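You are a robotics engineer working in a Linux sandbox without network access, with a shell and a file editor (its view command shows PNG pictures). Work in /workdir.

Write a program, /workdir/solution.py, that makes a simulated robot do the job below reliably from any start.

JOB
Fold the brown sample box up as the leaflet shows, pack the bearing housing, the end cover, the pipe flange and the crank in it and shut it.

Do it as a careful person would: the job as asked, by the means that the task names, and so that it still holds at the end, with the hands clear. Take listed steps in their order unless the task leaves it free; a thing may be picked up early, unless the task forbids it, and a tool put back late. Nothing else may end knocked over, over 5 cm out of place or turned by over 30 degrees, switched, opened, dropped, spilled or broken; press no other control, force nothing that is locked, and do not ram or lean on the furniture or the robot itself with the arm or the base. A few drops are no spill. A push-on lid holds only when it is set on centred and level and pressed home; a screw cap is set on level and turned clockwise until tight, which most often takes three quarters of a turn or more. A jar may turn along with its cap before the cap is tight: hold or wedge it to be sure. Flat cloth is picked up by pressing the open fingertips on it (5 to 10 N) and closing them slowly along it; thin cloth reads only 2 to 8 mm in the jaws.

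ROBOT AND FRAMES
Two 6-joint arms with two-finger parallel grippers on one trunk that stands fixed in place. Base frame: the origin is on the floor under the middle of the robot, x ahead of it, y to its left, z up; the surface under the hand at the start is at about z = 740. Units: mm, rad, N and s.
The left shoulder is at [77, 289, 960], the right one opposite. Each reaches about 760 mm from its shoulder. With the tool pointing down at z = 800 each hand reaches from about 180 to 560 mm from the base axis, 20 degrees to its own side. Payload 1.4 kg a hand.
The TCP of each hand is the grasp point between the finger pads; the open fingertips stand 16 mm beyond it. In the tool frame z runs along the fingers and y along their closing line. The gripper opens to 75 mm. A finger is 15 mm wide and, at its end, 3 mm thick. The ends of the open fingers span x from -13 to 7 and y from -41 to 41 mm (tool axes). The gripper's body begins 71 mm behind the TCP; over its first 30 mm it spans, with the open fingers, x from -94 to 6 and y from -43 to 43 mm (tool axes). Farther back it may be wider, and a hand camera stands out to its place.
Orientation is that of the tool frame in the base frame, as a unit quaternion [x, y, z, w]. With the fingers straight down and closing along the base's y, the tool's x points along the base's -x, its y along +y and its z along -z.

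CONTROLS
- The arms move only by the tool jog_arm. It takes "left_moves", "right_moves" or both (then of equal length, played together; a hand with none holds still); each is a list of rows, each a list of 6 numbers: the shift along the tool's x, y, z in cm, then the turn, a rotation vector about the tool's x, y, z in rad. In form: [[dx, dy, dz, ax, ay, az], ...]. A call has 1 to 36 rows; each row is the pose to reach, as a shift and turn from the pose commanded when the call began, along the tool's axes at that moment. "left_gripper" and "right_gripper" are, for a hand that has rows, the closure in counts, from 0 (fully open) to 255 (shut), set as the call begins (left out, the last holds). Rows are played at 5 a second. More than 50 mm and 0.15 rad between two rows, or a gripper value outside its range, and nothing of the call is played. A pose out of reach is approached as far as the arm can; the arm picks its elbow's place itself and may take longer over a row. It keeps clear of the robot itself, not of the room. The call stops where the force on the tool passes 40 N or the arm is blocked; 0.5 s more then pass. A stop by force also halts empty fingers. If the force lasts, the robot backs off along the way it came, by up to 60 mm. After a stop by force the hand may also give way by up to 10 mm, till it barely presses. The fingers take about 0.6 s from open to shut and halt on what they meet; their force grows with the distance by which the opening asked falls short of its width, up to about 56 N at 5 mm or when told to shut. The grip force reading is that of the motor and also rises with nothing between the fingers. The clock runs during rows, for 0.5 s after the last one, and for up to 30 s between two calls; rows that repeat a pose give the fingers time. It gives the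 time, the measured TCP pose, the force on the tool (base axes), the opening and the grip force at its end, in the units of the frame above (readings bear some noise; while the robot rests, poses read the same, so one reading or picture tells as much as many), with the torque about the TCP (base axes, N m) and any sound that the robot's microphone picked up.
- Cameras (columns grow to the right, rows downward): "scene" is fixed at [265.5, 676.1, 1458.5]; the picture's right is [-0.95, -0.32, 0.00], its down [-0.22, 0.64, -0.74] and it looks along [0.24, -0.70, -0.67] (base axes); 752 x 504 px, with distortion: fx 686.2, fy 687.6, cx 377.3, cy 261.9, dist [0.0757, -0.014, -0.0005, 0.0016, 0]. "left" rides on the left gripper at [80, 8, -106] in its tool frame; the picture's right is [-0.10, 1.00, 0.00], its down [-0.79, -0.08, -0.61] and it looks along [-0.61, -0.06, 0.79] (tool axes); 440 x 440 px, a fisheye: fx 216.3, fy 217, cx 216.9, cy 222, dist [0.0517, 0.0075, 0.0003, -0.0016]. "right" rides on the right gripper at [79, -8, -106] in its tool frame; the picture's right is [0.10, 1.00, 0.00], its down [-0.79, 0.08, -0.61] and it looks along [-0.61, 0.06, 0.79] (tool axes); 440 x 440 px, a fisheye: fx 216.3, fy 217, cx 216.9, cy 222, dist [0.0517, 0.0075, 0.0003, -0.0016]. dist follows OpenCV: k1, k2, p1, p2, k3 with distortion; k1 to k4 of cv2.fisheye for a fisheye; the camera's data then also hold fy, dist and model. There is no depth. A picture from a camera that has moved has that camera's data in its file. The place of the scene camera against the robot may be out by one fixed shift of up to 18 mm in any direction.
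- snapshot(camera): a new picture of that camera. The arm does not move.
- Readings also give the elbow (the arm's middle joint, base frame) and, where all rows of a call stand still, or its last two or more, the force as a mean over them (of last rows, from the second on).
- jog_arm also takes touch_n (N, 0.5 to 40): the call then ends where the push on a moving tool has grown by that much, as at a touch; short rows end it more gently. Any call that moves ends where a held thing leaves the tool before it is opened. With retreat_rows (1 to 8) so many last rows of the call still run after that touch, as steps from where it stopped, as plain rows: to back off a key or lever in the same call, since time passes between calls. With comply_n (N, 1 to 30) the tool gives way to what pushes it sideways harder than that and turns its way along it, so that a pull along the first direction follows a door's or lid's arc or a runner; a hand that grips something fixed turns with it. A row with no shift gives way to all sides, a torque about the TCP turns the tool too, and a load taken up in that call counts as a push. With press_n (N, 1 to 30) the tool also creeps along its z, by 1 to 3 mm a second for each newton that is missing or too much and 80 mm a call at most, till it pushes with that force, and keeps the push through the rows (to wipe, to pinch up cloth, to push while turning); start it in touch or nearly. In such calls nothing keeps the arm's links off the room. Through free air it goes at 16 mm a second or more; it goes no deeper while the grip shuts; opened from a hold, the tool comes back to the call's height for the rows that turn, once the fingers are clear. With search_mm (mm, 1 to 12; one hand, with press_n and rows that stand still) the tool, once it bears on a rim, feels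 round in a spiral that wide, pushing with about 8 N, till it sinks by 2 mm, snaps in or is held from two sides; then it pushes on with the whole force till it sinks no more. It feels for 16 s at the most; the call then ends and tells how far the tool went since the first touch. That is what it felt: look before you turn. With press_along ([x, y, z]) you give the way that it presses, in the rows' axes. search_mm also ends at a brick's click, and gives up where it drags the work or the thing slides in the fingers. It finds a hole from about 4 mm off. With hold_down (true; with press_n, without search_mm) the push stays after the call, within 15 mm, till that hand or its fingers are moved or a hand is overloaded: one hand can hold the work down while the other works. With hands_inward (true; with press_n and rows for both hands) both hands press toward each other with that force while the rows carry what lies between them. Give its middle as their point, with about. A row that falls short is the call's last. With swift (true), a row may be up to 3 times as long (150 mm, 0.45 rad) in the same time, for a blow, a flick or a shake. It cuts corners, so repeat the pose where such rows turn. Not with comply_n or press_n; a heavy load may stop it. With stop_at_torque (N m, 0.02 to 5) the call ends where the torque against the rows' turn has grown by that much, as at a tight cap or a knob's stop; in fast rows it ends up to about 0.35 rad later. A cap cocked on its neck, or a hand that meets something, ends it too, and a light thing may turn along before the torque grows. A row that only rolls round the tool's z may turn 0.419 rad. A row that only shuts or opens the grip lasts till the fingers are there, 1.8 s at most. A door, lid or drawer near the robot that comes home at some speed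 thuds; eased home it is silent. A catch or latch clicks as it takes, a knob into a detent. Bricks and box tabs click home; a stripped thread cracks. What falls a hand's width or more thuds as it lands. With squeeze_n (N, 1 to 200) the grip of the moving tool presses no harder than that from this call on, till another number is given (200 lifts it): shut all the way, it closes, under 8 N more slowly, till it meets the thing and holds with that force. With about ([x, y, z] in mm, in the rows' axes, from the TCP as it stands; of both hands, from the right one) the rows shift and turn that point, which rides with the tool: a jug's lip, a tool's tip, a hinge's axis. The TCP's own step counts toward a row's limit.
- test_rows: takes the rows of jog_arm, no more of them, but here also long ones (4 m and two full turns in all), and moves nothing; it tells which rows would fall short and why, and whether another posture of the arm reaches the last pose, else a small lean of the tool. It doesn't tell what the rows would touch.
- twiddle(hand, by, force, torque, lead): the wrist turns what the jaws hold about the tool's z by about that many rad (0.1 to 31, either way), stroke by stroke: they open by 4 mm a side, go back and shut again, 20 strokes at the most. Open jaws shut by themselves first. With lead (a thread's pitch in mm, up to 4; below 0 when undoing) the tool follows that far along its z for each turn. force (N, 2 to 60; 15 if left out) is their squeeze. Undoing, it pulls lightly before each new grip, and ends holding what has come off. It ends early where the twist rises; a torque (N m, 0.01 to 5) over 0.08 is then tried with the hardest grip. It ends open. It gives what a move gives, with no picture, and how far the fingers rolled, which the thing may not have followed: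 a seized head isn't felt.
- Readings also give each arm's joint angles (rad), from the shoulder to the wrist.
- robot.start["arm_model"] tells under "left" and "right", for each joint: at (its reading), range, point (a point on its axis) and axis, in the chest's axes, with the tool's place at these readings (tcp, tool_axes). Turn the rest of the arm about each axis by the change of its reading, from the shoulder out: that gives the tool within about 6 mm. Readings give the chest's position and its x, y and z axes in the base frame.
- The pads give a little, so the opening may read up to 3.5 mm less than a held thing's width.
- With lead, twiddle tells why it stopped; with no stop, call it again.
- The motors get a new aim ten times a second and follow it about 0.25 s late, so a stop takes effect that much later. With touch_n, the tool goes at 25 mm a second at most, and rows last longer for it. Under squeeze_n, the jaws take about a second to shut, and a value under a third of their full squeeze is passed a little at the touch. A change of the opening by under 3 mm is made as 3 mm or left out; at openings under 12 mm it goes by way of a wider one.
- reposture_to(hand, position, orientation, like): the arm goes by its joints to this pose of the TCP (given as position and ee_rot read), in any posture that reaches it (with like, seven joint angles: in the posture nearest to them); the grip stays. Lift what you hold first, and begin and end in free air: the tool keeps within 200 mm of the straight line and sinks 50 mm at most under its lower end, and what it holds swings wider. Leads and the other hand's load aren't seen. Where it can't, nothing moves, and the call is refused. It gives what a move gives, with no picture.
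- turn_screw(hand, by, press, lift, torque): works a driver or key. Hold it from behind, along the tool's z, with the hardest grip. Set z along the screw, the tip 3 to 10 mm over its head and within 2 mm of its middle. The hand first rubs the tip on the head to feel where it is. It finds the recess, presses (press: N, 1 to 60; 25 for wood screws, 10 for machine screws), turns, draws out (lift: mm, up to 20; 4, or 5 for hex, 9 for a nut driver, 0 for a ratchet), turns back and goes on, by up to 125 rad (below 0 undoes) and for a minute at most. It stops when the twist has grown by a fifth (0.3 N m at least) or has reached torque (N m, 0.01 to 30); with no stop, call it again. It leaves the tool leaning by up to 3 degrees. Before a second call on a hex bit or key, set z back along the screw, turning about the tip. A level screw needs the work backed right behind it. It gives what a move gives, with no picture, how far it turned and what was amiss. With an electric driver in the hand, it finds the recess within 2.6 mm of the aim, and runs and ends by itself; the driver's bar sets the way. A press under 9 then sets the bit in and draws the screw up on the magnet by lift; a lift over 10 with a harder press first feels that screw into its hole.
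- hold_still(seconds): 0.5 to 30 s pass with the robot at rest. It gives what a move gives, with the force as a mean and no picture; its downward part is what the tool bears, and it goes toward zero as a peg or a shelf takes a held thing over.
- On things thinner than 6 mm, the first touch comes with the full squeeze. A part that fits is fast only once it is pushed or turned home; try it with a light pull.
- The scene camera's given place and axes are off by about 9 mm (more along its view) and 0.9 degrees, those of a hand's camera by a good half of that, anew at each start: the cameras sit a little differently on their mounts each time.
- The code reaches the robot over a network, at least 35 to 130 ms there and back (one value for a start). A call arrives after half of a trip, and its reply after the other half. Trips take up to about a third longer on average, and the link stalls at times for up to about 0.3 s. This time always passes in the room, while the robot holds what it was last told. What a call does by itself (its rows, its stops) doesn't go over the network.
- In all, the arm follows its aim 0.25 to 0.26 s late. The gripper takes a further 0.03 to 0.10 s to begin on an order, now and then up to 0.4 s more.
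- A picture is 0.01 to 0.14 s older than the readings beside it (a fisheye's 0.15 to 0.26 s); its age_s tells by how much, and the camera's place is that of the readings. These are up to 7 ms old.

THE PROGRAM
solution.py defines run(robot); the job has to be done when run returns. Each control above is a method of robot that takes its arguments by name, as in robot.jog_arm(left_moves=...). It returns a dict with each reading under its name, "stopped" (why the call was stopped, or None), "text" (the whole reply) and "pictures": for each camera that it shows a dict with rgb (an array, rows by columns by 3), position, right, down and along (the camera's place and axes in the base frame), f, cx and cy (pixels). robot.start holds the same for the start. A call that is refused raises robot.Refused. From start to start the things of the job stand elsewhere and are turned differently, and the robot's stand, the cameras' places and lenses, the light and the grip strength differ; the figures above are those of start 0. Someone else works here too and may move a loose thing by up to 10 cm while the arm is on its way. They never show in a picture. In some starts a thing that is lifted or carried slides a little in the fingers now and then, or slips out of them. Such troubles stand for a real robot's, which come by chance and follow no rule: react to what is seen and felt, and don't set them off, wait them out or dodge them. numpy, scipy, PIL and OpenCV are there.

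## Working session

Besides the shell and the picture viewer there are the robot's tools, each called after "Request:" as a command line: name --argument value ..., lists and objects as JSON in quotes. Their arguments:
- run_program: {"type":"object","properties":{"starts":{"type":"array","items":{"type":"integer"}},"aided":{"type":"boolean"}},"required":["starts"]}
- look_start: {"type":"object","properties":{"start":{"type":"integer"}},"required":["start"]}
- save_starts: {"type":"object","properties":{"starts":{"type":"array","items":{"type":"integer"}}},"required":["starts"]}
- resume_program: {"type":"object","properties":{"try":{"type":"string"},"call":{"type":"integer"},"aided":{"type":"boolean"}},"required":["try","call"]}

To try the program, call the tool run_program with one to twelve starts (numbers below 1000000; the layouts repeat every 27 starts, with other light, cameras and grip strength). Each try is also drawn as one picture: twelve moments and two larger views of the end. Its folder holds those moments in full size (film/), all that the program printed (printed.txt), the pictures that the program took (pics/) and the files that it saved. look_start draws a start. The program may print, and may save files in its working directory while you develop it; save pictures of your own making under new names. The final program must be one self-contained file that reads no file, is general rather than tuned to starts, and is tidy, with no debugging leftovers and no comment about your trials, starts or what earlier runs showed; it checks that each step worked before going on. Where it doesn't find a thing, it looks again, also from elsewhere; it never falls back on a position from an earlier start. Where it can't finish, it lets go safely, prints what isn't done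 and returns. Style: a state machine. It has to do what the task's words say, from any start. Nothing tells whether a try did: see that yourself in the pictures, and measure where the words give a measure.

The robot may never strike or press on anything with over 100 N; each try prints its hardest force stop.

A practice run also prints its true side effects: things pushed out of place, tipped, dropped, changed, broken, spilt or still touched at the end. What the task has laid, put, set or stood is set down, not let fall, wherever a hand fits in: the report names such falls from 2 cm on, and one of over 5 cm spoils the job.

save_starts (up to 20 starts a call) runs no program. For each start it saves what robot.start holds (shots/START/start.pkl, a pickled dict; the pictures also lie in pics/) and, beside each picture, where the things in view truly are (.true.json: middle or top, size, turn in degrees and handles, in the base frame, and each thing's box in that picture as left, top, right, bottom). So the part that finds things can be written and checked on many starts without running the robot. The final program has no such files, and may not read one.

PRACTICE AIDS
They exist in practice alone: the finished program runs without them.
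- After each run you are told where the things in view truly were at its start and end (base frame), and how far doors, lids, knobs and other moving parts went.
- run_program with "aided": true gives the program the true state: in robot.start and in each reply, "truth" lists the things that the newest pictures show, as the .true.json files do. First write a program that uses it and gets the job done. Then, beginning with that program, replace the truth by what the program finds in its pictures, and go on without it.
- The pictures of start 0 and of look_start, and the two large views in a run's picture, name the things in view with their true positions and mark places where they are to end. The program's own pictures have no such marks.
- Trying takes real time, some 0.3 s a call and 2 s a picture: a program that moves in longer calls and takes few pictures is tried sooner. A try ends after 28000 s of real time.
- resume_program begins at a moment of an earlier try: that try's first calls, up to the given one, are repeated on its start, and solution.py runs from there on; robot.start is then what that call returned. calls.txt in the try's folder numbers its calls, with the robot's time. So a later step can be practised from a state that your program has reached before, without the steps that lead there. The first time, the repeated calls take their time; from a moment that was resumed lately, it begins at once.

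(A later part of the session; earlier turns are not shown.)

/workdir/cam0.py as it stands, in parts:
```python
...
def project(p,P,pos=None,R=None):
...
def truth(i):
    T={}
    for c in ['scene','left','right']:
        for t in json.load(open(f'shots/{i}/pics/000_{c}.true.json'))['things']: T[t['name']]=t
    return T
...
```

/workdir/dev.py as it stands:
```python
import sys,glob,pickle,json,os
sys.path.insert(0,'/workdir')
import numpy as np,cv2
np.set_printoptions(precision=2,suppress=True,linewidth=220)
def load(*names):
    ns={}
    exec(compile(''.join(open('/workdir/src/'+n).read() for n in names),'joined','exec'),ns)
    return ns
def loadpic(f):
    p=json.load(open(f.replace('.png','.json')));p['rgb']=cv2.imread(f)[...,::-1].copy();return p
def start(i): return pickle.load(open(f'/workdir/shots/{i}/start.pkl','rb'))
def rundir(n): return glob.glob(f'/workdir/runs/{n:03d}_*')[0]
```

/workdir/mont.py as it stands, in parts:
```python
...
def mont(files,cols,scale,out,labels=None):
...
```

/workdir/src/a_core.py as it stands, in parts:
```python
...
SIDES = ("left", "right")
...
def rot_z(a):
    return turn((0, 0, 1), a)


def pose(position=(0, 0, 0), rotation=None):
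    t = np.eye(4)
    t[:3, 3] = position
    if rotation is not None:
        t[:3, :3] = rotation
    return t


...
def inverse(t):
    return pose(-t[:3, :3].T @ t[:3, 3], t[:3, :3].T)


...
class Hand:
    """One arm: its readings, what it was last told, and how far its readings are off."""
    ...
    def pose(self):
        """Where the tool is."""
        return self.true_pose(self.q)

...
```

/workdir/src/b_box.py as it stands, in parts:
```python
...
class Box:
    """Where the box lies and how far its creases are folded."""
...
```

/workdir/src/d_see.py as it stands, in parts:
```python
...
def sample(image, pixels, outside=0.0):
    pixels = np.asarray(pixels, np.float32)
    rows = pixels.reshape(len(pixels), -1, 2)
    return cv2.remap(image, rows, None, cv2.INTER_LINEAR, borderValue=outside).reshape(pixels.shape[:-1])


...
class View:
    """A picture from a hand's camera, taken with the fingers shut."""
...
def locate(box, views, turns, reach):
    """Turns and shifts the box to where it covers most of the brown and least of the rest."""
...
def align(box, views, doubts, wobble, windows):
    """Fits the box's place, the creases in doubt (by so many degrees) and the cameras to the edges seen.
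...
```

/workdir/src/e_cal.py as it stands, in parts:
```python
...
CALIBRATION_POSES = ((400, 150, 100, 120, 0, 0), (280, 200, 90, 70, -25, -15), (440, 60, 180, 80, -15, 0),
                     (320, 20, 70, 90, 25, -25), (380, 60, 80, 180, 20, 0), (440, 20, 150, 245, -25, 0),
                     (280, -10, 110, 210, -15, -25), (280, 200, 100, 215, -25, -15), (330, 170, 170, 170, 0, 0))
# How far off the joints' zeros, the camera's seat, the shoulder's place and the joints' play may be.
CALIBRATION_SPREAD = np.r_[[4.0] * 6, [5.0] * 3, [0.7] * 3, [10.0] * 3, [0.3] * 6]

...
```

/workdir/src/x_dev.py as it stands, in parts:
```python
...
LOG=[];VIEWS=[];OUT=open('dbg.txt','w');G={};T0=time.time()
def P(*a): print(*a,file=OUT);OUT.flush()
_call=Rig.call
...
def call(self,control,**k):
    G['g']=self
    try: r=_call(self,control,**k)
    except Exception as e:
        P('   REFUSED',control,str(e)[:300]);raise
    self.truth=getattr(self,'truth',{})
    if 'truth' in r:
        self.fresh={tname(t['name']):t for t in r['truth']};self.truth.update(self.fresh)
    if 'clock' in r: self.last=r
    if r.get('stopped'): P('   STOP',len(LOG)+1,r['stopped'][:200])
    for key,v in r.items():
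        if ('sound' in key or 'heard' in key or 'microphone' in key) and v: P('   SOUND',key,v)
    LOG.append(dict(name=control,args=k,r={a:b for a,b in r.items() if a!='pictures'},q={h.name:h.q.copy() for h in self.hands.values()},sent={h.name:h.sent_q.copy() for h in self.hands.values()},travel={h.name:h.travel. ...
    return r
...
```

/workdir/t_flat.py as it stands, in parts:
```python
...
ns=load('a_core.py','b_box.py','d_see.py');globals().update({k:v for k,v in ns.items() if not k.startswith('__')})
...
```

Request:
run_program --starts '[3,1,11,5]' --aided true

```text
start 3: the program ran to its end; ended at 10 s after 8 calls; force stops 0; side effects: none; picture: runs/053_start3/film.png
truly, at the start (base frame, mm): brown sample box middle [411.0, -25.0, 741.0], turned -83.0 degrees; bearing housing middle [277.0, 190.0, 751.0], turned -87.0 degrees; brown sample box inside top [413.0, -25.0, 743.0], turned -83.0 degrees; end cover middle [433.0, 278.0, 751.0], turned 3.0 degrees; pipe flange middle [459.0, -294.0, 752.0], turned -11.0 degrees; crank middle [296.0, -242.0, 751.0], turned 163.0 degrees; brown sample box right front ear middle [330.0, -153.0, 741.0], turned to 0.0 degrees (shut 90.0, open 0.0); brown sample box wall top middle [293.0, -40.0, 741.0], turned to 0.0 degrees (shut 90.0, open 0.0); brown sample box inner wall middle [271.0, -43.0, 741.0], turned to 0.0 degrees (shut 90.0, open 0.0); brown sample box front wall middle [316.0, -38.0, 741.0], turned to -0.0 degrees (shut 90.0, open 0.0); brown sample box right side middle [426.0, -140.0, 741.0], turned to 0.0 degrees (shut 90.0, open 0.0); brown sample box left front ear middle [299.0, 77.0, 741.0], turned to 0.0 degrees (shut 90.0, open 0.0); brown sample box left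 side middle [396.0, 90.0, 741.0], turned to 0.0 degrees (shut 90.0, open 0.0); brown sample box right back ear middle [521.0, -127.0, 741.0], turned to 0.0 degrees (shut 90.0, open 0.0); brown sample box back wall middle [507.0, -12.0, 741.0], turned to -0.0 degrees (shut 90.0, open 0.0); brown sample box left back ear middle [491.0, 102.0, 741.0], turned to 0.0 degrees (shut 90.0, open 0.0)
truly, at the end (base frame, mm): brown sample box middle [411.0, -25.0, 741.0], turned -83.0 degrees; bearing housing middle [277.0, 190.0, 751.0], turned -87.0 degrees; brown sample box inside top [413.0, -25.0, 743.0], turned -83.0 degrees; end cover middle [433.0, 278.0, 751.0], turned 3.0 degrees; pipe flange middle [459.0, -294.0, 752.0], turned -11.0 degrees; crank middle [296.0, -242.0, 751.0], turned 163.0 degrees; brown sample box left side middle [396.0, 90.0, 741.0], turned to 0.0 degrees (shut 90.0, open 0.0); brown sample box left back ear middle [491.0, 102.0, 741.0], turned to 0.0 degrees (shut 90.0, open 0.0); brown sample box left front ear middle [299.0, 77.0, 741.0], turned to 0.0 degrees (shut 90.0, open 0.0); brown sample box back wall middle [507.0, -12.0, 741.0], turned to -0.0 degrees (shut 90.0, open 0.0); brown sample box left lid wing middle [585.0, 105.0, 741.0], turned to 0.0 degrees (shut 90.0, open 0.0); brown sample box front wall middle [316.0, -38.0, 741.0], turned to -0.0 degrees (shut 90.0, open 0.0); brown sample box wall top middle [293.0, -40.0, 741.0], turned to 0.0 degrees (shut 90.0, open 0.0); brown sample box inner wall middle [271.0, -43.0, 741.0], turned to 0.0 degrees (shut 90.0, open 0.0); brown sample box lid middle [597.0, -1.0, 741.0], turned to 0.0 degrees (shut 90.0, open 0.0); brown sample box right front ear middle [330.0, -153.0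, 741.0], turned to 0.0 degrees (shut 90.0, open 0.0)
truly, parts that move: brown sample box right front ear turns from 90 (shut) to 0 (open) degrees: 0 at the start, 0 to 0 on the way, 0 at the end; brown sample box wall top turns from 90 (shut) to 0 (open) degrees: 0 at the start, 0 to 0 on the way, 0 at the end; brown sample box inner wall turns from 90 (shut) to 0 (open) degrees: 0 at the start, 0 to 0 on the way, 0 at the end; brown sample box front wall turns from 90 (shut) to 0 (open) degrees: -0 at the start, -0 to -0 on the way, -0 at the end; brown sample box right side turns from 90 (shut) to 0 (open) degrees: 0 at the start, 0 to 0 on the way, 0 at the end; brown sample box left front ear turns from 90 (shut) to 0 (open) degrees: 0 at the start, 0 to 0 on the way, 0 at the end; brown sample box left side turns from 90 (shut) to 0 (open) degrees: 0 at the start, 0 to 0 on the way, 0 at the end; brown sample box right back ear turns from 90 (shut) to 0 (open) degrees: 0 at the start, 0 to 0 on the way, 0 at the end

start 1: the program ran to its end; ended at 11 s after 8 calls; force stops 0; side effects: none; picture: runs/053_start1/film.png
truly, at the start (base frame, mm): brown sample box middle [361.0, -174.0, 741.0], turned -20.0 degrees; bearing housing middle [337.0, 145.0, 751.0], turned -132.0 degrees; brown sample box inside top [361.0, -172.0, 743.0], turned -20.0 degrees; end cover middle [230.0, 170.0, 751.0], turned 13.0 degrees; pipe flange middle [299.0, -516.0, 752.0], turned 79.0 degrees; crank middle [315.0, -405.0, 751.0], turned -72.0 degrees; brown sample box left back ear middle [284.0, -45.0, 741.0], turned to 0.0 degrees (shut 90.0, open 0.0); brown sample box inner wall middle [313.0, -307.0, 741.0], turned to 0.0 degrees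 (shut 90.0, open 0.0); brown sample box left lid wing middle [324.0, 41.0, 741.0], turned to 0.0 degrees (shut 90.0, open 0.0); brown sample box wall top middle [321.0, -286.0, 741.0], turned to 0.0 degrees (shut 90.0, open 0.0); brown sample box front wall middle [329.0, -264.0, 741.0], turned to -0.0 degrees (shut 90.0, open 0.0); brown sample box left side middle [251.0, -135.0, 741.0], turned to 0.0 degrees (shut 90.0, open 0.0); brown sample box left front ear middle [219.0, -227.0, 741.0], turned to 0.0 degrees (shut 90.0, open 0.0); brown sample box back wall middle [393.0, -83.0, 741.0], turned to -0.0 degrees (shut 90.0, open 0.0); brown sample box lid middle [423.0, 3.0, 741.0], turned to 0.0 degrees (shut 90.0, open 0.0); brown sample box right front ear middle [437.0, -304.0, 741.0], turned to 0.0 degrees (shut 90.0, open 0.0)
truly, at the end (base frame, mm): brown sample box middle [361.0, -174.0, 741.0], turned -20.0 degrees; bearing housing middle [337.0, 145.0, 751.0], turned -132.0 degrees; brown sample box inside top [361.0, -172.0, 743.0], turned -20.0 degrees; end cover middle [230.0, 170.0, 751.0], turned 13.0 degrees; pipe flange middle [299.0, -516.0, 752.0], turned 79.0 degrees; crank middle [315.0, -405.0, 751.0], turned -72.0 degrees; brown sample box lid flap middle [452.0, 85.0, 741.0], turned to 0.0 degrees (shut 90.0, open 0.0); brown sample box left lid wing middle [324.0, 41.0, 741.0], turned to 0.0 degrees (shut 90.0, open 0.0); brown sample box lid middle [423.0, 3.0, 741.0], turned to 0.0 degrees (shut 90.0, open 0.0); brown sample box inner wall middle [313.0, -307.0, 741.0], turned to 0.0 degrees (shut 90.0, open 0.0); brown sample box wall top middle [321.0, -286.0, 741.0], turned to 0.0 degrees (shut 90.0, open 0.0); brown sample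 box front wall middle [329.0, -264.0, 741.0], turned to -0.0 degrees (shut 90.0, open 0.0); brown sample box right lid wing middle [525.0, -30.0, 741.0], turned to 0.0 degrees (shut 90.0, open 0.0); brown sample box back wall middle [393.0, -83.0, 741.0], turned to -0.0 degrees (shut 90.0, open 0.0); brown sample box left back ear middle [284.0, -45.0, 741.0], turned to 0.0 degrees (shut 90.0, open 0.0); brown sample box right front ear middle [437.0, -304.0, 741.0], turned to 0.0 degrees (shut 90.0, open 0.0)
truly, parts that move: brown sample box left back ear turns from 90 (shut) to 0 (open) degrees: 0 at the start, 0 to 0 on the way, 0 at the end; brown sample box inner wall turns from 90 (shut) to 0 (open) degrees: 0 at the start, 0 to 0 on the way, 0 at the end; brown sample box left lid wing turns from 90 (shut) to 0 (open) degrees: 0 at the start, 0 to 0 on the way, 0 at the end; brown sample box wall top turns from 90 (shut) to 0 (open) degrees: 0 at the start, 0 to 0 on the way, 0 at the end; brown sample box front wall turns from 90 (shut) to 0 (open) degrees: -0 at the start, -0 to -0 on the way, -0 at the end; brown sample box left side turns from 90 (shut) to 0 (open) degrees: 0 at the start, 0 to 0 on the way, 0 at the end; brown sample box left front ear turns from 90 (shut) to 0 (open) degrees: 0 at the start, 0 to 0 on the way, 0 at the end; brown sample box back wall turns from 90 (shut) to 0 (open) degrees: -0 at the start, -0 to -0 on the way, -0 at the end

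start 11: the program ran to its end; ended at 10 s after 8 calls; force stops 0; side effects: none; picture: runs/053_start11/film.png
truly, at the start (base frame, mm): brown sample box middle [524.0, -36.0, 741.0], turned 128.0 degrees; bearing housing middle [364.0, 204.0, 751.0], turned -173.0 degrees; brown sample box inside top [523.0, -37.0, 743.0], turned 128.0 degrees; end cover middle [513.0, 250.0, 751.0], turned 153.0 degrees; pipe flange middle [360.0, -320.0, 752.0], turned 70.0 degrees; crank middle [618.0, -213.0, 751.0], turned 160.0 degrees; brown sample box right lid wing middle [309.0, -71.0, 741.0], turned to 0.0 degrees (shut 90.0, open 0.0); brown sample box lid middle [378.0, -153.0, 741.0], turned to 0.0 degrees (shut 90.0, open 0.0); brown sample box lid flap middle [310.0, -207.0, 741.0], turned to 0.0 degrees (shut 90.0, open 0.0); brown sample box right back ear middle [378.0, -5.0, 741.0], turned to 0.0 degrees (shut 90.0, open 0.0); brown sample box back wall middle [449.0, -96.0, 741.0], turned to -0.0 degrees (shut 90.0, open 0.0); brown sample box right side middle [452.0, 55.0, 741.0], turned to 0.0 degrees (shut 90.0, open 0.0); brown sample box left lid wing middle [442.0, -238.0, 741.0], turned to 0.0 degrees (shut 90.0, open 0.0); brown sample box left back ear middle [522.0, -186.0, 741.0], turned to 0.0 degrees (shut 90.0, open 0.0); brown sample box right front ear middle [529.0, 115.0, 741.0], turned to 0.0 degrees (shut 90.0, open 0.0); brown sample box left side middle [597.0, -127.0, 741.0], turned to 0.0 degrees (shut 90.0, open 0.0)
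truly, at the end (base frame, mm): brown sample box middle [524.0, -36.0, 741.0], turned 128.0 degrees; bearing housing middle [364.0, 204.0, 751.0], turned -173.0 degrees; brown sample box inside top [523.0, -37.0, 743.0], turned 128.0 degrees; end cover middle [513.0, 250.0, 751.0], turned 153.0 degrees; pipe flange middle [360.0, -320.0, 752.0], turned 70.0 degrees; crank middle [618.0, -213.0, 751.0], turned 160.0 degrees; brown sample box right side middle [452.0, 55.0, 741.0], turned to 0.0 degrees (shut 90.0, open 0.0); brown sample box right back ear middle [378.0, -5.0, 741.0], turned to 0.0 degrees (shut 90.0, open 0.0); brown sample box right front ear middle [529.0, 115.0, 741.0], turned to 0.0 degrees (shut 90.0, open 0.0); brown sample box right lid wing middle [309.0, -71.0, 741.0], turned to 0.0 degrees (shut 90.0, open 0.0); brown sample box back wall middle [449.0, -96.0, 741.0], turned to -0.0 degrees (shut 90.0, open 0.0); brown sample box lid flap middle [310.0, -207.0, 741.0], turned to 0.0 degrees (shut 90.0, open 0.0); brown sample box front wall middle [600.0, 23.0, 741.0], turned to -0.0 degrees (shut 90.0, open 0.0); brown sample box left lid wing middle [442.0, -238.0, 741.0], turned to 0.0 degrees (shut 90.0, open 0.0); brown sample box wall top middle [618.0, 38.0, 741.0], turned to 0.0 degrees (shut 90.0, open 0.0); brown sample box inner wall middle [635.0, 52.0, 741.0], turned to 0.0 degrees (shut 90.0, open 0.0)
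truly, parts that move: brown sample box right lid wing turns from 90 (shut) to 0 (open) degrees: 0 at the start, 0 to 0 on the way, 0 at the end; brown sample box lid turns from 90 (shut) to 0 (open) degrees: 0 at the start, 0 to 0 on the way, 0 at the end; brown sample box lid flap turns from 90 (shut) to 0 (open) degrees: 0 at the start, 0 to 0 on the way, 0 at the end; brown sample box right back ear turns from 90 (shut) to 0 (open) degrees: 0 at the start, 0 to 0 on the way, 0 at the end; brown sample box back wall turns from 90 (shut) to 0 (open) degrees: -0 at the start, -0 to -0 on the way, -0 at the end; brown sample box right side turns from 90 (shut) to 0 (open) degrees: 0 at the start, 0 to 0 on the way, 0 at the end; brown sample box left lid wing turns from 90 (shut) to 0 (open) degrees: 0 at the start, 0 to 0 on the way, 0 at the end; brown sample box left back ear turns from 90 (shut) to 0 (open) degrees: 0 at the start, 0 to 0 on the way, 0 at the end

start 5: the program ran to its end; ended at 11 s after 8 calls; force stops 0; side effects: none; picture: runs/053_start5/film.png
truly, at the start (base frame, mm): brown sample box middle [319.0, -66.0, 741.0], turned -91.0 degrees; bearing housing middle [402.0, 181.0, 751.0], turned -33.0 degrees; brown sample box inside top [321.0, -66.0, 743.0], turned -91.0 degrees; end cover middle [466.0, 354.0, 751.0], turned -11.0 degrees; pipe flange middle [337.0, -258.0, 752.0], turned -80.0 degrees; crank middle [380.0, -385.0, 751.0], turned 5.0 degrees; brown sample box right back ear middle [413.0, -183.0, 741.0], turned to 0.0 degrees (shut 90.0, open 0.0); brown sample box right side middle [318.0, -182.0, 741.0], turned to 0.0 degrees (shut 90.0, open 0.0); brown sample box right lid wing middle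 [508.0, -175.0, 741.0], turned to 0.0 degrees (shut 90.0, open 0.0); brown sample box right front ear middle [220.0, -181.0, 741.0], turned to 0.0 degrees (shut 90.0, open 0.0); brown sample box back wall middle [415.0, -67.0, 741.0], turned to -0.0 degrees (shut 90.0, open 0.0); brown sample box lid middle [506.0, -68.0, 741.0], turned to 0.0 degrees (shut 90.0, open 0.0); brown sample box front wall middle [223.0, -65.0, 741.0], turned to -0.0 degrees (shut 90.0, open 0.0); brown sample box wall top middle [200.0, -65.0, 741.0], turned to 0.0 degrees (shut 90.0, open 0.0); brown sample box inner wall middle [177.0, -64.0, 741.0], turned to 0.0 degrees (shut 90.0, open 0.0); brown sample box lid flap middle [593.0, -69.0, 741.0], turned to 0.0 degrees (shut 90.0, open 0.0)
truly, at the end (base frame, mm): brown sample box middle [319.0, -66.0, 741.0], turned -91.0 degrees; bearing housing middle [402.0, 181.0, 751.0], turned -33.0 degrees; brown sample box inside top [321.0, -66.0, 743.0], turned -91.0 degrees; end cover middle [466.0, 354.0, 751.0], turned -11.0 degrees; pipe flange middle [337.0, -258.0, 752.0], turned -80.0 degrees; crank middle [380.0, -385.0, 751.0], turned 5.0 degrees; brown sample box left back ear middle [416.0, 49.0, 741.0], turned to 0.0 degrees (shut 90.0, open 0.0); brown sample box left side middle [320.0, 50.0, 741.0], turned to 0.0 degrees (shut 90.0, open 0.0); brown sample box left lid wing middle [510.0, 39.0, 741.0], turned to 0.0 degrees (shut 90.0, open 0.0); brown sample box back wall middle [415.0, -67.0, 741.0], turned to -0.0 degrees (shut 90.0, open 0.0); brown sample box left front ear middle [223.0, 51.0, 741.0], turned to 0.0 degrees (shut 90.0, open 0.0); brown sample box lid middle [506.0, -68.0, 741.0], turned to 0.0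 degrees (shut 90.0, open 0.0); brown sample box right side middle [318.0, -182.0, 741.0], turned to 0.0 degrees (shut 90.0, open 0.0); brown sample box front wall middle [223.0, -65.0, 741.0], turned to -0.0 degrees (shut 90.0, open 0.0); brown sample box right front ear middle [220.0, -181.0, 741.0], turned to 0.0 degrees (shut 90.0, open 0.0); brown sample box right back ear middle [413.0, -183.0, 741.0], turned to 0.0 degrees (shut 90.0, open 0.0)
truly, parts that move: brown sample box right back ear turns from 90 (shut) to 0 (open) degrees: 0 at the start, 0 to 0 on the way, 0 at the end; brown sample box right side turns from 90 (shut) to 0 (open) degrees: 0 at the start, 0 to 0 on the way, 0 at the end; brown sample box right lid wing turns from 90 (shut) to 0 (open) degrees: 0 at the start, 0 to 0 on the way, 0 at the end; brown sample box right front ear turns from 90 (shut) to 0 (open) degrees: 0 at the start, 0 to 0 on the way, 0 at the end; brown sample box back wall turns from 90 (shut) to 0 (open) degrees: -0 at the start, -0 to -0 on the way, -0 at the end; brown sample box lid turns from 90 (shut) to 0 (open) degrees: 0 at the start, 0 to 0 on the way, 0 at the end; brown sample box front wall turns from 90 (shut) to 0 (open) degrees: -0 at the start, -0 to -0 on the way, -0 at the end; brown sample box wall top turns from 90 (shut) to 0 (open) degrees: 0 at the start, 0 to 0 on the way, 0 at the end
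```

```bash
cd /workdir; for d in $(ls -d runs/* | tail -4); do echo $d; cat $d/dbg.txt; done
```

```text
runs/053_start1
first [np.float64(0.42), np.float64(0.97)] [ 358.8 -171.1] -19.748316612439663 9.347117185592651
Traceback (most recent call last):
  File "solution.py", line 757, in run
    try: experiment(robot)
         ~~~~~~~~~~^^^^^^^
  File "solution.py", line 774, in experiment
    b,sh=align(locate(box,[v],range(-12,13,4),150),[v],{},(15,5),(20,14,9,6,4,3,3));P(h.name,round(sh,2),end='; ')
                                                                                    ~^^^^^^^^^^^^^^^^^^^^^^^^^^^^^
TypeError: P() got an unexpected keyword argument 'end'

runs/053_start11
first [np.float64(0.97), np.float64(0.54)] [526.4 -30.2] 129.47564757899167 8.927512407302856
Traceback (most recent call last):
  File "solution.py", line 757, in run
    try: experiment(robot)
         ~~~~~~~~~~^^^^^^^
  File "solution.py", line 774, in experiment
    b,sh=align(locate(box,[v],range(-12,13,4),150),[v],{},(15,5),(20,14,9,6,4,3,3));P(h.name,round(sh,2),end='; ')
                                                                                    ~^^^^^^^^^^^^^^^^^^^^^^^^^^^^^
TypeError: P() got an unexpected keyword argument 'end'

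runs/053_start3
first [np.float64(0.6), np.float64(0.97)] [409.4 -28.8] -80.3456934816016 8.181560277938843
Traceback (most recent call last):
  File "solution.py", line 757, in run
    try: experiment(robot)
         ~~~~~~~~~~^^^^^^^
  File "solution.py", line 774, in experiment
    b,sh=align(locate(box,[v],range(-12,13,4),150),[v],{},(15,5),(20,14,9,6,4,3,3));P(h.name,round(sh,2),end='; ')
                                                                                    ~^^^^^^^^^^^^^^^^^^^^^^^^^^^^^
TypeError: P() got an unexpected keyword argument 'end'

runs/053_start5
first [np.float64(0.42), np.float64(0.97)] [316.9 -66.3] -91.26565236895146 9.808221817016602
Traceback (most recent call last):
  File "solution.py", line 757, in run
    try: experiment(robot)
         ~~~~~~~~~~^^^^^^^
  File "solution.py", line 774, in experiment
    b,sh=align(locate(box,[v],range(-12,13,4),150),[v],{},(15,5),(20,14,9,6,4,3,3));P(h.name,round(sh,2),end='; ')
                                                                                    ~^^^^^^^^^^^^^^^^^^^^^^^^^^^^^
TypeError: P() got an unexpected keyword argument 'end'
```

```bash
cd /workdir && sed -i 's/^def P(\*a): print(\*a,file=OUT)/def P(*a,**k): print(*a,file=OUT,**k)/' src/x_dev.py && ./mk.sh a_core.py b_box.py d_see.py e_cal.py x_dev.py e2.py
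```

```text
(no output)
```

Request:
run_program --starts '[3,1,11,24]' --aided true

```text
start 3: the program ran to its end; ended at 83 s after 45 calls; force stops 0; side effects: none; picture: runs/054_start3/film.png
truly, at the start (base frame, mm): brown sample box middle [411.0, -25.0, 741.0], turned -83.0 degrees; bearing housing middle [277.0, 190.0, 751.0], turned -87.0 degrees; brown sample box inside top [413.0, -25.0, 743.0], turned -83.0 degrees; end cover middle [433.0, 278.0, 751.0], turned 3.0 degrees; pipe flange middle [459.0, -294.0, 752.0], turned -11.0 degrees; crank middle [296.0, -242.0, 751.0], turned 163.0 degrees; brown sample box right front ear middle [330.0, -153.0, 741.0], turned to 0.0 degrees (shut 90.0, open 0.0); brown sample box wall top middle [293.0, -40.0, 741.0], turned to 0.0 degrees (shut 90.0, open 0.0); brown sample box inner wall middle [271.0, -43.0, 741.0], turned to 0.0 degrees (shut 90.0, open 0.0); brown sample box front wall middle [316.0, -38.0, 741.0], turned to -0.0 degrees (shut 90.0, open 0.0); brown sample box right side middle [426.0, -140.0, 741.0], turned to 0.0 degrees (shut 90.0, open 0.0); brown sample box left front ear middle [299.0, 77.0, 741.0], turned to 0.0 degrees (shut 90.0, open 0.0); brown sample box left side middle [396.0, 90.0, 741.0], turned to 0.0 degrees (shut 90.0, open 0.0); brown sample box right back ear middle [521.0, -127.0, 741.0], turned to 0.0 degrees (shut 90.0, open 0.0); brown sample box back wall middle [507.0, -12.0, 741.0], turned to -0.0 degrees (shut 90.0, open 0.0); brown sample box left back ear middle [491.0, 102.0, 741.0], turned to 0.0 degrees (shut 90.0, open 0.0)
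truly, at the end (base frame, mm): brown sample box middle [411.0, -25.0, 741.0], turned -83.0 degrees; bearing housing middle [277.0, 190.0, 751.0], turned -87.0 degrees; brown sample box inside top [413.0, -25.0, 743.0], turned -83.0 degrees; end cover middle [433.0, 278.0, 751.0], turned 3.0 degrees; pipe flange middle [459.0, -294.0, 752.0], turned -11.0 degrees; crank middle [296.0, -242.0, 751.0], turned 163.0 degrees; brown sample box front wall middle [316.0, -38.0, 741.0], turned to -0.0 degrees (shut 90.0, open 0.0); brown sample box wall top middle [293.0, -40.0, 741.0], turned to 0.0 degrees (shut 90.0, open 0.0); brown sample box inner wall middle [271.0, -43.0, 741.0], turned to 0.0 degrees (shut 90.0, open 0.0); brown sample box left side middle [396.0, 90.0, 741.0], turned to 0.0 degrees (shut 90.0, open 0.0); brown sample box left front ear middle [299.0, 77.0, 741.0], turned to 0.0 degrees (shut 90.0, open 0.0); brown sample box right front ear middle [330.0, -153.0, 741.0], turned to 0.0 degrees (shut 90.0, open 0.0); brown sample box back wall middle [507.0, -12.0, 741.0], turned to -0.0 degrees (shut 90.0, open 0.0); brown sample box right side middle [426.0, -140.0, 741.0], turned to 0.0 degrees (shut 90.0, open 0.0); brown sample box left back ear middle [491.0, 102.0, 741.0], turned to 0.0 degrees (shut 90.0, open 0.0); brown sample box right back ear middle [521.0, -127.0, 741.0], turned to 0.0 degrees (shut 90.0, open 0.0)
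truly, parts that move: brown sample box right front ear turns from 90 (shut) to 0 (open) degrees: 0 at the start, 0 to 0 on the way, 0 at the end; brown sample box wall top turns from 90 (shut) to 0 (open) degrees: 0 at the start, 0 to 0 on the way, 0 at the end; brown sample box inner wall turns from 90 (shut) to 0 (open) degrees: 0 at the start, 0 to 0 on the way, 0 at the end; brown sample box front wall turns from 90 (shut) to 0 (open) degrees: -0 at the start, -0 to -0 on the way, -0 at the end; brown sample box right side turns from 90 (shut) to 0 (open) degrees: 0 at the start, 0 to 0 on the way, 0 at the end; brown sample box left front ear turns from 90 (shut) to 0 (open) degrees: 0 at the start, 0 to 0 on the way, 0 at the end; brown sample box left side turns from 90 (shut) to 0 (open) degrees: 0 at the start, 0 to 0 on the way, 0 at the end; brown sample box right back ear turns from 90 (shut) to 0 (open) degrees: 0 at the start, 0 to 0 on the way, 0 at the end

start 1: the program ran to its end; ended at 22 s after 14 calls; force stops 0; side effects: none; picture: runs/054_start1/film.png
truly, at the start (base frame, mm): brown sample box middle [361.0, -174.0, 741.0], turned -20.0 degrees; bearing housing middle [337.0, 145.0, 751.0], turned -132.0 degrees; brown sample box inside top [361.0, -172.0, 743.0], turned -20.0 degrees; end cover middle [230.0, 170.0, 751.0], turned 13.0 degrees; pipe flange middle [299.0, -516.0, 752.0], turned 79.0 degrees; crank middle [315.0, -405.0, 751.0], turned -72.0 degrees; brown sample box left back ear middle [284.0, -45.0, 741.0], turned to 0.0 degrees (shut 90.0, open 0.0); brown sample box inner wall middle [313.0, -307.0, 741.0], turned to 0.0 degrees (shut 90.0, open 0.0); brown sample box left lid wing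 middle [324.0, 41.0, 741.0], turned to 0.0 degrees (shut 90.0, open 0.0); brown sample box wall top middle [321.0, -286.0, 741.0], turned to 0.0 degrees (shut 90.0, open 0.0); brown sample box front wall middle [329.0, -264.0, 741.0], turned to -0.0 degrees (shut 90.0, open 0.0); brown sample box left side middle [251.0, -135.0, 741.0], turned to 0.0 degrees (shut 90.0, open 0.0); brown sample box left front ear middle [219.0, -227.0, 741.0], turned to 0.0 degrees (shut 90.0, open 0.0); brown sample box back wall middle [393.0, -83.0, 741.0], turned to -0.0 degrees (shut 90.0, open 0.0); brown sample box lid middle [423.0, 3.0, 741.0], turned to 0.0 degrees (shut 90.0, open 0.0); brown sample box right front ear middle [437.0, -304.0, 741.0], turned to 0.0 degrees (shut 90.0, open 0.0)
truly, at the end (base frame, mm): brown sample box middle [361.0, -174.0, 741.0], turned -20.0 degrees; bearing housing middle [337.0, 145.0, 751.0], turned -132.0 degrees; brown sample box inside top [361.0, -172.0, 743.0], turned -20.0 degrees; end cover middle [230.0, 170.0, 751.0], turned 13.0 degrees; pipe flange middle [299.0, -516.0, 752.0], turned 79.0 degrees; crank middle [315.0, -405.0, 751.0], turned -72.0 degrees; brown sample box left back ear middle [284.0, -45.0, 741.0], turned to 0.0 degrees (shut 90.0, open 0.0); brown sample box left lid wing middle [324.0, 41.0, 741.0], turned to 0.0 degrees (shut 90.0, open 0.0); brown sample box back wall middle [393.0, -83.0, 741.0], turned to -0.0 degrees (shut 90.0, open 0.0); brown sample box lid middle [423.0, 3.0, 741.0], turned to 0.0 degrees (shut 90.0, open 0.0); brown sample box left side middle [251.0, -135.0, 741.0], turned to 0.0 degrees (shut 90.0, open 0.0); brown sample box inner wall middle [313.0, -307.0, 741.0],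 turned to 0.0 degrees (shut 90.0, open 0.0); brown sample box wall top middle [321.0, -286.0, 741.0], turned to 0.0 degrees (shut 90.0, open 0.0); brown sample box lid flap middle [452.0, 85.0, 741.0], turned to 0.0 degrees (shut 90.0, open 0.0); brown sample box front wall middle [329.0, -264.0, 741.0], turned to -0.0 degrees (shut 90.0, open 0.0); brown sample box right back ear middle [502.0, -122.0, 741.0], turned to 0.0 degrees (shut 90.0, open 0.0)
truly, parts that move: brown sample box left back ear turns from 90 (shut) to 0 (open) degrees: 0 at the start, 0 to 0 on the way, 0 at the end; brown sample box inner wall turns from 90 (shut) to 0 (open) degrees: 0 at the start, 0 to 0 on the way, 0 at the end; brown sample box left lid wing turns from 90 (shut) to 0 (open) degrees: 0 at the start, 0 to 0 on the way, 0 at the end; brown sample box wall top turns from 90 (shut) to 0 (open) degrees: 0 at the start, 0 to 0 on the way, 0 at the end; brown sample box front wall turns from 90 (shut) to 0 (open) degrees: -0 at the start, -0 to -0 on the way, -0 at the end; brown sample box left side turns from 90 (shut) to 0 (open) degrees: 0 at the start, 0 to 0 on the way, 0 at the end; brown sample box left front ear turns from 90 (shut) to 0 (open) degrees: 0 at the start, 0 to 0 on the way, 0 at the end; brown sample box back wall turns from 90 (shut) to 0 (open) degrees: -0 at the start, -0 to -0 on the way, -0 at the end

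start 11: the program ran to its end; ended at 20 s after 14 calls; force stops 0; side effects: none; picture: runs/054_start11/film.png
truly, at the start (base frame, mm): brown sample box middle [524.0, -36.0, 741.0], turned 128.0 degrees; bearing housing middle [364.0, 204.0, 751.0], turned -173.0 degrees; brown sample box inside top [523.0, -37.0, 743.0], turned 128.0 degrees; end cover middle [513.0, 250.0, 751.0], turned 153.0 degrees; pipe flange middle [360.0, -320.0, 752.0], turned 70.0 degrees; crank middle [618.0, -213.0, 751.0], turned 160.0 degrees; brown sample box right lid wing middle [309.0, -71.0, 741.0], turned to 0.0 degrees (shut 90.0, open 0.0); brown sample box lid middle [378.0, -153.0, 741.0], turned to 0.0 degrees (shut 90.0, open 0.0); brown sample box lid flap middle [310.0, -207.0, 741.0], turned to 0.0 degrees (shut 90.0, open 0.0); brown sample box right back ear middle [378.0, -5.0, 741.0], turned to 0.0 degrees (shut 90.0, open 0.0); brown sample box back wall middle [449.0, -96.0, 741.0], turned to -0.0 degrees (shut 90.0, open 0.0); brown sample box right side middle [452.0, 55.0, 741.0], turned to 0.0 degrees (shut 90.0, open 0.0); brown sample box left lid wing middle [442.0, -238.0, 741.0], turned to 0.0 degrees (shut 90.0, open 0.0); brown sample box left back ear middle [522.0, -186.0, 741.0], turned to 0.0 degrees (shut 90.0, open 0.0); brown sample box right front ear middle [529.0, 115.0, 741.0], turned to 0.0 degrees (shut 90.0, open 0.0); brown sample box left side middle [597.0, -127.0, 741.0], turned to 0.0 degrees (shut 90.0, open 0.0)
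truly, at the end (base frame, mm): brown sample box middle [524.0, -36.0, 741.0], turned 128.0 degrees; bearing housing middle [364.0, 204.0, 751.0], turned -173.0 degrees; brown sample box inside top [523.0, -37.0, 743.0], turned 128.0 degrees; end cover middle [513.0, 250.0, 751.0], turned 153.0 degrees; pipe flange middle [360.0, -320.0, 752.0], turned 70.0 degrees; crank middle [618.0, -213.0, 751.0], turned 160.0 degrees; brown sample box right lid wing middle [309.0, -71.0, 741.0], turned to 0.0 degrees (shut 90.0, open 0.0); brown sample box right back ear middle [378.0, -5.0, 741.0], turned to 0.0 degrees (shut 90.0, open 0.0); brown sample box lid middle [378.0, -153.0, 741.0], turned to 0.0 degrees (shut 90.0, open 0.0); brown sample box back wall middle [449.0, -96.0, 741.0], turned to -0.0 degrees (shut 90.0, open 0.0); brown sample box right side middle [452.0, 55.0, 741.0], turned to 0.0 degrees (shut 90.0, open 0.0); brown sample box lid flap middle [310.0, -207.0, 741.0], turned to 0.0 degrees (shut 90.0, open 0.0); brown sample box left lid wing middle [442.0, -238.0, 741.0], turned to 0.0 degrees (shut 90.0, open 0.0); brown sample box left back ear middle [522.0, -186.0, 741.0], turned to 0.0 degrees (shut 90.0, open 0.0); brown sample box right front ear middle [529.0, 115.0, 741.0], turned to 0.0 degrees (shut 90.0, open 0.0); brown sample box front wall middle [600.0, 23.0, 741.0], turned to -0.0 degrees (shut 90.0, open 0.0)
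truly, parts that move: brown sample box right lid wing turns from 90 (shut) to 0 (open) degrees: 0 at the start, 0 to 0 on the way, 0 at the end; brown sample box lid turns from 90 (shut) to 0 (open) degrees: 0 at the start, 0 to 0 on the way, 0 at the end; brown sample box lid flap turns from 90 (shut) to 0 (open) degrees: 0 at the start, 0 to 0 on the way, 0 at the end; brown sample box right back ear turns from 90 (shut) to 0 (open) degrees: 0 at the start, 0 to 0 on the way, 0 at the end; brown sample box back wall turns from 90 (shut) to 0 (open) degrees: -0 at the start, -0 to -0 on the way, -0 at the end; brown sample box right side turns from 90 (shut) to 0 (open) degrees: 0 at the start, 0 to 0 on the way, 0 at the end; brown sample box left lid wing turns from 90 (shut) to 0 (open) degrees: 0 at the start, 0 to 0 on the way, 0 at the end; brown sample box left back ear turns from 90 (shut) to 0 (open) degrees: 0 at the start, 0 to 0 on the way, 0 at the end

start 24: the program ran to its end; ended at 57 s after 33 calls; force stops 0; side effects: none; picture: runs/054_start24/film.png
truly, at the start (base frame, mm): brown sample box middle [413.0, 43.0, 741.0], turned -75.0 degrees; bearing housing middle [394.0, 227.0, 751.0], turned 140.0 degrees; brown sample box inside top [414.0, 43.0, 743.0], turned -75.0 degrees; end cover middle [267.0, 293.0, 751.0], turned -158.0 degrees; pipe flange middle [278.0, -162.0, 752.0], turned -170.0 degrees; crank middle [594.0, -78.0, 751.0], turned 15.0 degrees; brown sample box inner wall middle [276.0, 5.0, 741.0], turned to 0.0 degrees (shut 90.0, open 0.0); brown sample box wall top middle [298.0, 11.0, 741.0], turned to 0.0 degrees (shut 90.0, open 0.0); brown sample box front wall middle [320.0, 17.0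, 741.0], turned to -0.0 degrees (shut 90.0, open 0.0); brown sample box right front ear middle [350.0, -95.0, 741.0], turned to 0.0 degrees (shut 90.0, open 0.0); brown sample box right side middle [444.0, -69.0, 741.0], turned to 0.0 degrees (shut 90.0, open 0.0); brown sample box left front ear middle [288.0, 129.0, 741.0], turned to 0.0 degrees (shut 90.0, open 0.0); brown sample box left side middle [382.0, 155.0, 741.0], turned to 0.0 degrees (shut 90.0, open 0.0); brown sample box back wall middle [506.0, 68.0, 741.0], turned to -0.0 degrees (shut 90.0, open 0.0); brown sample box left back ear middle [474.0, 180.0, 741.0], turned to 0.0 degrees (shut 90.0, open 0.0); brown sample box right back ear middle [536.0, -43.0, 741.0], turned to 0.0 degrees (shut 90.0, open 0.0)
truly, at the end (base frame, mm): brown sample box middle [413.0, 43.0, 741.0], turned -75.0 degrees; bearing housing middle [394.0, 227.0, 751.0], turned 140.0 degrees; brown sample box inside top [414.0, 43.0, 743.0], turned -75.0 degrees; end cover middle [267.0, 293.0, 751.0], turned -158.0 degrees; pipe flange middle [278.0, -162.0, 752.0], turned -170.0 degrees; crank middle [594.0, -78.0, 751.0], turned 15.0 degrees; brown sample box front wall middle [320.0, 17.0, 741.0], turned to -0.0 degrees (shut 90.0, open 0.0); brown sample box wall top middle [298.0, 11.0, 741.0], turned to 0.0 degrees (shut 90.0, open 0.0); brown sample box inner wall middle [276.0, 5.0, 741.0], turned to 0.0 degrees (shut 90.0, open 0.0); brown sample box left front ear middle [288.0, 129.0, 741.0], turned to 0.0 degrees (shut 90.0, open 0.0); brown sample box right front ear middle [350.0, -95.0, 741.0], turned to 0.0 degrees (shut 90.0, open 0.0); brown sample box left side middle [382.0, 155.0, 741.0], turned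 to 0.0 degrees (shut 90.0, open 0.0); brown sample box right side middle [444.0, -69.0, 741.0], turned to 0.0 degrees (shut 90.0, open 0.0); brown sample box back wall middle [506.0, 68.0, 741.0], turned to -0.0 degrees (shut 90.0, open 0.0); brown sample box left back ear middle [474.0, 180.0, 741.0], turned to 0.0 degrees (shut 90.0, open 0.0); brown sample box right back ear middle [536.0, -43.0, 741.0], turned to 0.0 degrees (shut 90.0, open 0.0)
truly, parts that move: brown sample box inner wall turns from 90 (shut) to 0 (open) degrees: 0 at the start, 0 to 0 on the way, 0 at the end; brown sample box wall top turns from 90 (shut) to 0 (open) degrees: 0 at the start, 0 to 0 on the way, 0 at the end; brown sample box front wall turns from 90 (shut) to 0 (open) degrees: -0 at the start, -0 to -0 on the way, -0 at the end; brown sample box right front ear turns from 90 (shut) to 0 (open) degrees: 0 at the start, 0 to 0 on the way, 0 at the end; brown sample box right side turns from 90 (shut) to 0 (open) degrees: 0 at the start, 0 to 0 on the way, 0 at the end; brown sample box left front ear turns from 90 (shut) to 0 (open) degrees: 0 at the start, 0 to 0 on the way, 0 at the end; brown sample box left side turns from 90 (shut) to 0 (open) degrees: 0 at the start, 0 to 0 on the way, 0 at the end; brown sample box back wall turns from 90 (shut) to 0 (open) degrees: -0 at the start, -0 to -0 on the way, -0 at the end
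```

```bash
cd /workdir; for d in $(ls -d runs/* | tail -4); do echo $d; cat $d/dbg.txt; done
```

```text
runs/054_start1
first [np.float64(0.39), np.float64(0.98)] [ 355.5 -171.9] -20.24781641633004 8.344195127487183
left 0.97; left 0.92; left 0.95; left 0.98; Traceback (most recent call last):
  File "solution.py", line 757, in run
    try: experiment(robot)
         ~~~~~~~~~~^^^^^^^
  File "solution.py", line 773, in experiment
    g.travel({h:shifted(tip_pose(h,*c),(0,side,0))},height=90,rest=2);v=view(g,h)
    ~~~~~~~~^^^^^^^^^^^^^^^^^^^^^^^^^^^^^^^^^^^^^^^^^^^^^^^^^^^^^^^^^
  File "solution.py", line 294, in travel
    raise Trouble(f"the {hand.name} hand can't get to {target[:3, 3].round()}")
<run_path>.Trouble: the left hand can't get to [380.   5. 835.]

runs/054_start11
first [np.float64(0.97), np.float64(0.55)] [526.6 -31.8] 129.29687274976163 6.750826120376587
left 0.97; left 0.87; left 0.97; left 0.97; Traceback (most recent call last):
  File "solution.py", line 757, in run
    try: experiment(robot)
         ~~~~~~~~~~^^^^^^^
  File "solution.py", line 773, in experiment
    g.travel({h:shifted(tip_pose(h,*c),(0,side,0))},height=90,rest=2);v=view(g,h)
    ~~~~~~~~^^^^^^^^^^^^^^^^^^^^^^^^^^^^^^^^^^^^^^^^^^^^^^^^^^^^^^^^^
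  File "solution.py", line 294, in travel
    raise Trouble(f"the {hand.name} hand can't get to {target[:3, 3].round()}")
<run_path>.Trouble: the left hand can't get to [380.   5. 835.]

runs/054_start24
first [np.float64(0.54), np.float64(0.98)] [416.   37.5] -77.3092788279613 7.354481220245361
left 0.97; left 0.96; left 0.96; left 0.96; left 0.93; left 0.98; left 0.97; left 0.97; left 0.98; right 0.95; right 0.95; right 0.98; right 0.96; Traceback (most recent call last):
  File "solution.py", line 757, in run
    try: experiment(robot)
         ~~~~~~~~~~^^^^^^^
  File "solution.py", line 773, in experiment
    g.travel({h:shifted(tip_pose(h,*c),(0,side,0))},height=90,rest=2);v=view(g,h)
    ~~~~~~~~^^^^^^^^^^^^^^^^^^^^^^^^^^^^^^^^^^^^^^^^^^^^^^^^^^^^^^^^^
  File "solution.py", line 294, in travel
    raise Trouble(f"the {hand.name} hand can't get to {target[:3, 3].round()}")
<run_path>.Trouble: the right hand can't get to [380.  -5. 835.]

runs/054_start3
first [np.float64(0.61), np.float64(0.98)] [409.5 -28.8] -80.28643141873836 6.252986907958984
left 0.98; left 0.95; left 0.98; left 0.96; left 0.72; left 0.98; left 0.95; left 0.94; left 0.98; right 0.96; right 0.95; right 1.0; right 0.97; right 0.95; right 0.98; right 0.96; right 0.95; right 0.96; 
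cal 2.398702342717557 [412.   -9.1] 87.51233887672424
Traceback (most recent call last):
  File "solution.py", line 757, in run
    try: experiment(robot)
         ~~~~~~~~~~^^^^^^^
  File "solution.py", line 781, in experiment
    g.travel({h:shifted(t,(0,0,20))});g.move({h:[t,h.pressing(t,vec(0,0,-5))]},step=8,rest=2);touches.append((h,h.q.copy()));P('touch',apply(h.pose,TIP)-spot,h.push())
    ~~~~~~~~^^^^^^^^^^^^^^^^^^^^^^^^^
  File "solution.py", line 300, in travel
    self.move(paths, step=45, turn_step=8.3, **options)
    ~~~~~~~~~^^^^^^^^^^^^^^^^^^^^^^^^^^^^^^^^^^^^^^^^^^
  File "solution.py", line 322, in move
    self.play({h: r[first:first + 36] for h, r in rows.items()}, options)
    ~~~~~~~~~^^^^^^^^^^^^^^^^^^^^^^^^^^^^^^^^^^^^^^^^^^^^^^^^^^^^^^^^^^^^
  File "solution.py", line 342, in play
    raise Trouble(stop)
<run_path>.Trouble: row 7 (row 7: the arm would meet the other arm; short by 16.0 mm and 0.017 rad)
```

```bash
cd /workdir && sed -i 's/CALIBRATION_SPREAD = np.r_\[\[4.0\] \* 6,/CALIBRATION_SPREAD = np.r_[[1.0] * 3, [4.0] * 3,/; s/(380, 60, 80, 180, 20, 0)/(350, 130, 80, 180, 20, 0)/' src/e_cal.py && cat >> dev.py <<'E'
def views_of(ns,d):
    """list of (View, record) from a run dir"""
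    import copy
    st=start(0);out=[]
    for r in pickle.load(open(d+'/views.pkl','rb')):
        h=ns['Hand'](r['hand'],st);h.__dict__.update(r['state']);p=dict(r['pic']);p['rgb']=cv2.imdecode(p['rgb'],1)
        v=ns['View'](p,h);v.rgb=p['rgb'];out.append((v,r))
    return out
E
cat > t_crop.py <<'E'
from t_flat import *
from cam0 import truth
KINDS=('bearing housing','end cover','pipe flange','crank')
def fixed(v,tb):
    b,sh=align(locate(tb,[v],range(-8,9,4),60),[v],{},(15,5),(20,14,9,6,4,3,3))
    v.camera=tb.place@inverse(b.place)@v.camera;return sh
D=[]
for d in sorted(glob.glob('runs/054*')):
    i=int(d.split('start')[1]);T=truth(i);t=T['brown sample box']
    for v,r in views_of(ns,d):
        tb=Box(pose((*t['centre'][:2],740),rot_z(t['yaw'])))
        if fixed(v,tb)>0.8: D.append((i,v,T))
for i in range(30):
    st=start(i);T=truth(i);t=T['brown sample box'];tb=Box(pose((*t['centre'][:2],740),rot_z(t['yaw'])))
    for hn in SIDES:
        v=View(st['pictures'][hn],Hand(hn,st));v.rgb=st['pictures'][hn]['rgb']
        v.valid[185:]=0
        sh=fixed(v,tb)
        if sh>0.6: D.append((i,v,T))
for i,v,T in D: v.hand=None
pickle.dump([(i,v.__dict__,T) for i,v,T in D],open('v/pviews.pkl','wb'));print(len(D))
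ims=[]
for k in KINDS:
    c=[]
    for i,v,T in D:
        if k not in T: continue
        p=np.array(T[k]['centre']);u=v.project(p)
        if sample(v.valid,u[None])[0]>0.9 and 40<u[0]<400 and 40<u[1]: c.append((np.linalg.norm(p-v.camera[:3,3]),i,v,u))
    c.sort(key=lambda a:a[0]);print(k,len(c))
    for dist,i,v,u in [c[j] for j in np.linspace(0,len(c)*0.75,10).astype(int)]:
        im=cv2.getRectSubPix(np.ascontiguousarray(v.rgb[...,::-1]),(80,80),tuple(u)).astype(np.float32);m=np.median(im)
        im=cv2.resize(np.clip((im/m-1)*160+110,0,255).astype(np.uint8),None,fx=2,fy=2,interpolation=cv2.INTER_CUBIC);cv2.putText(im,f'{i} {dist:.0f}',(2,12),0,0.4,(0,255,255));ims.append(im)
mont(ims,10,1,'v/m.png')
E
python3 t_crop.py
```

```text
95
bearing housing 49
end cover 33
pipe flange 35
crank 42
```

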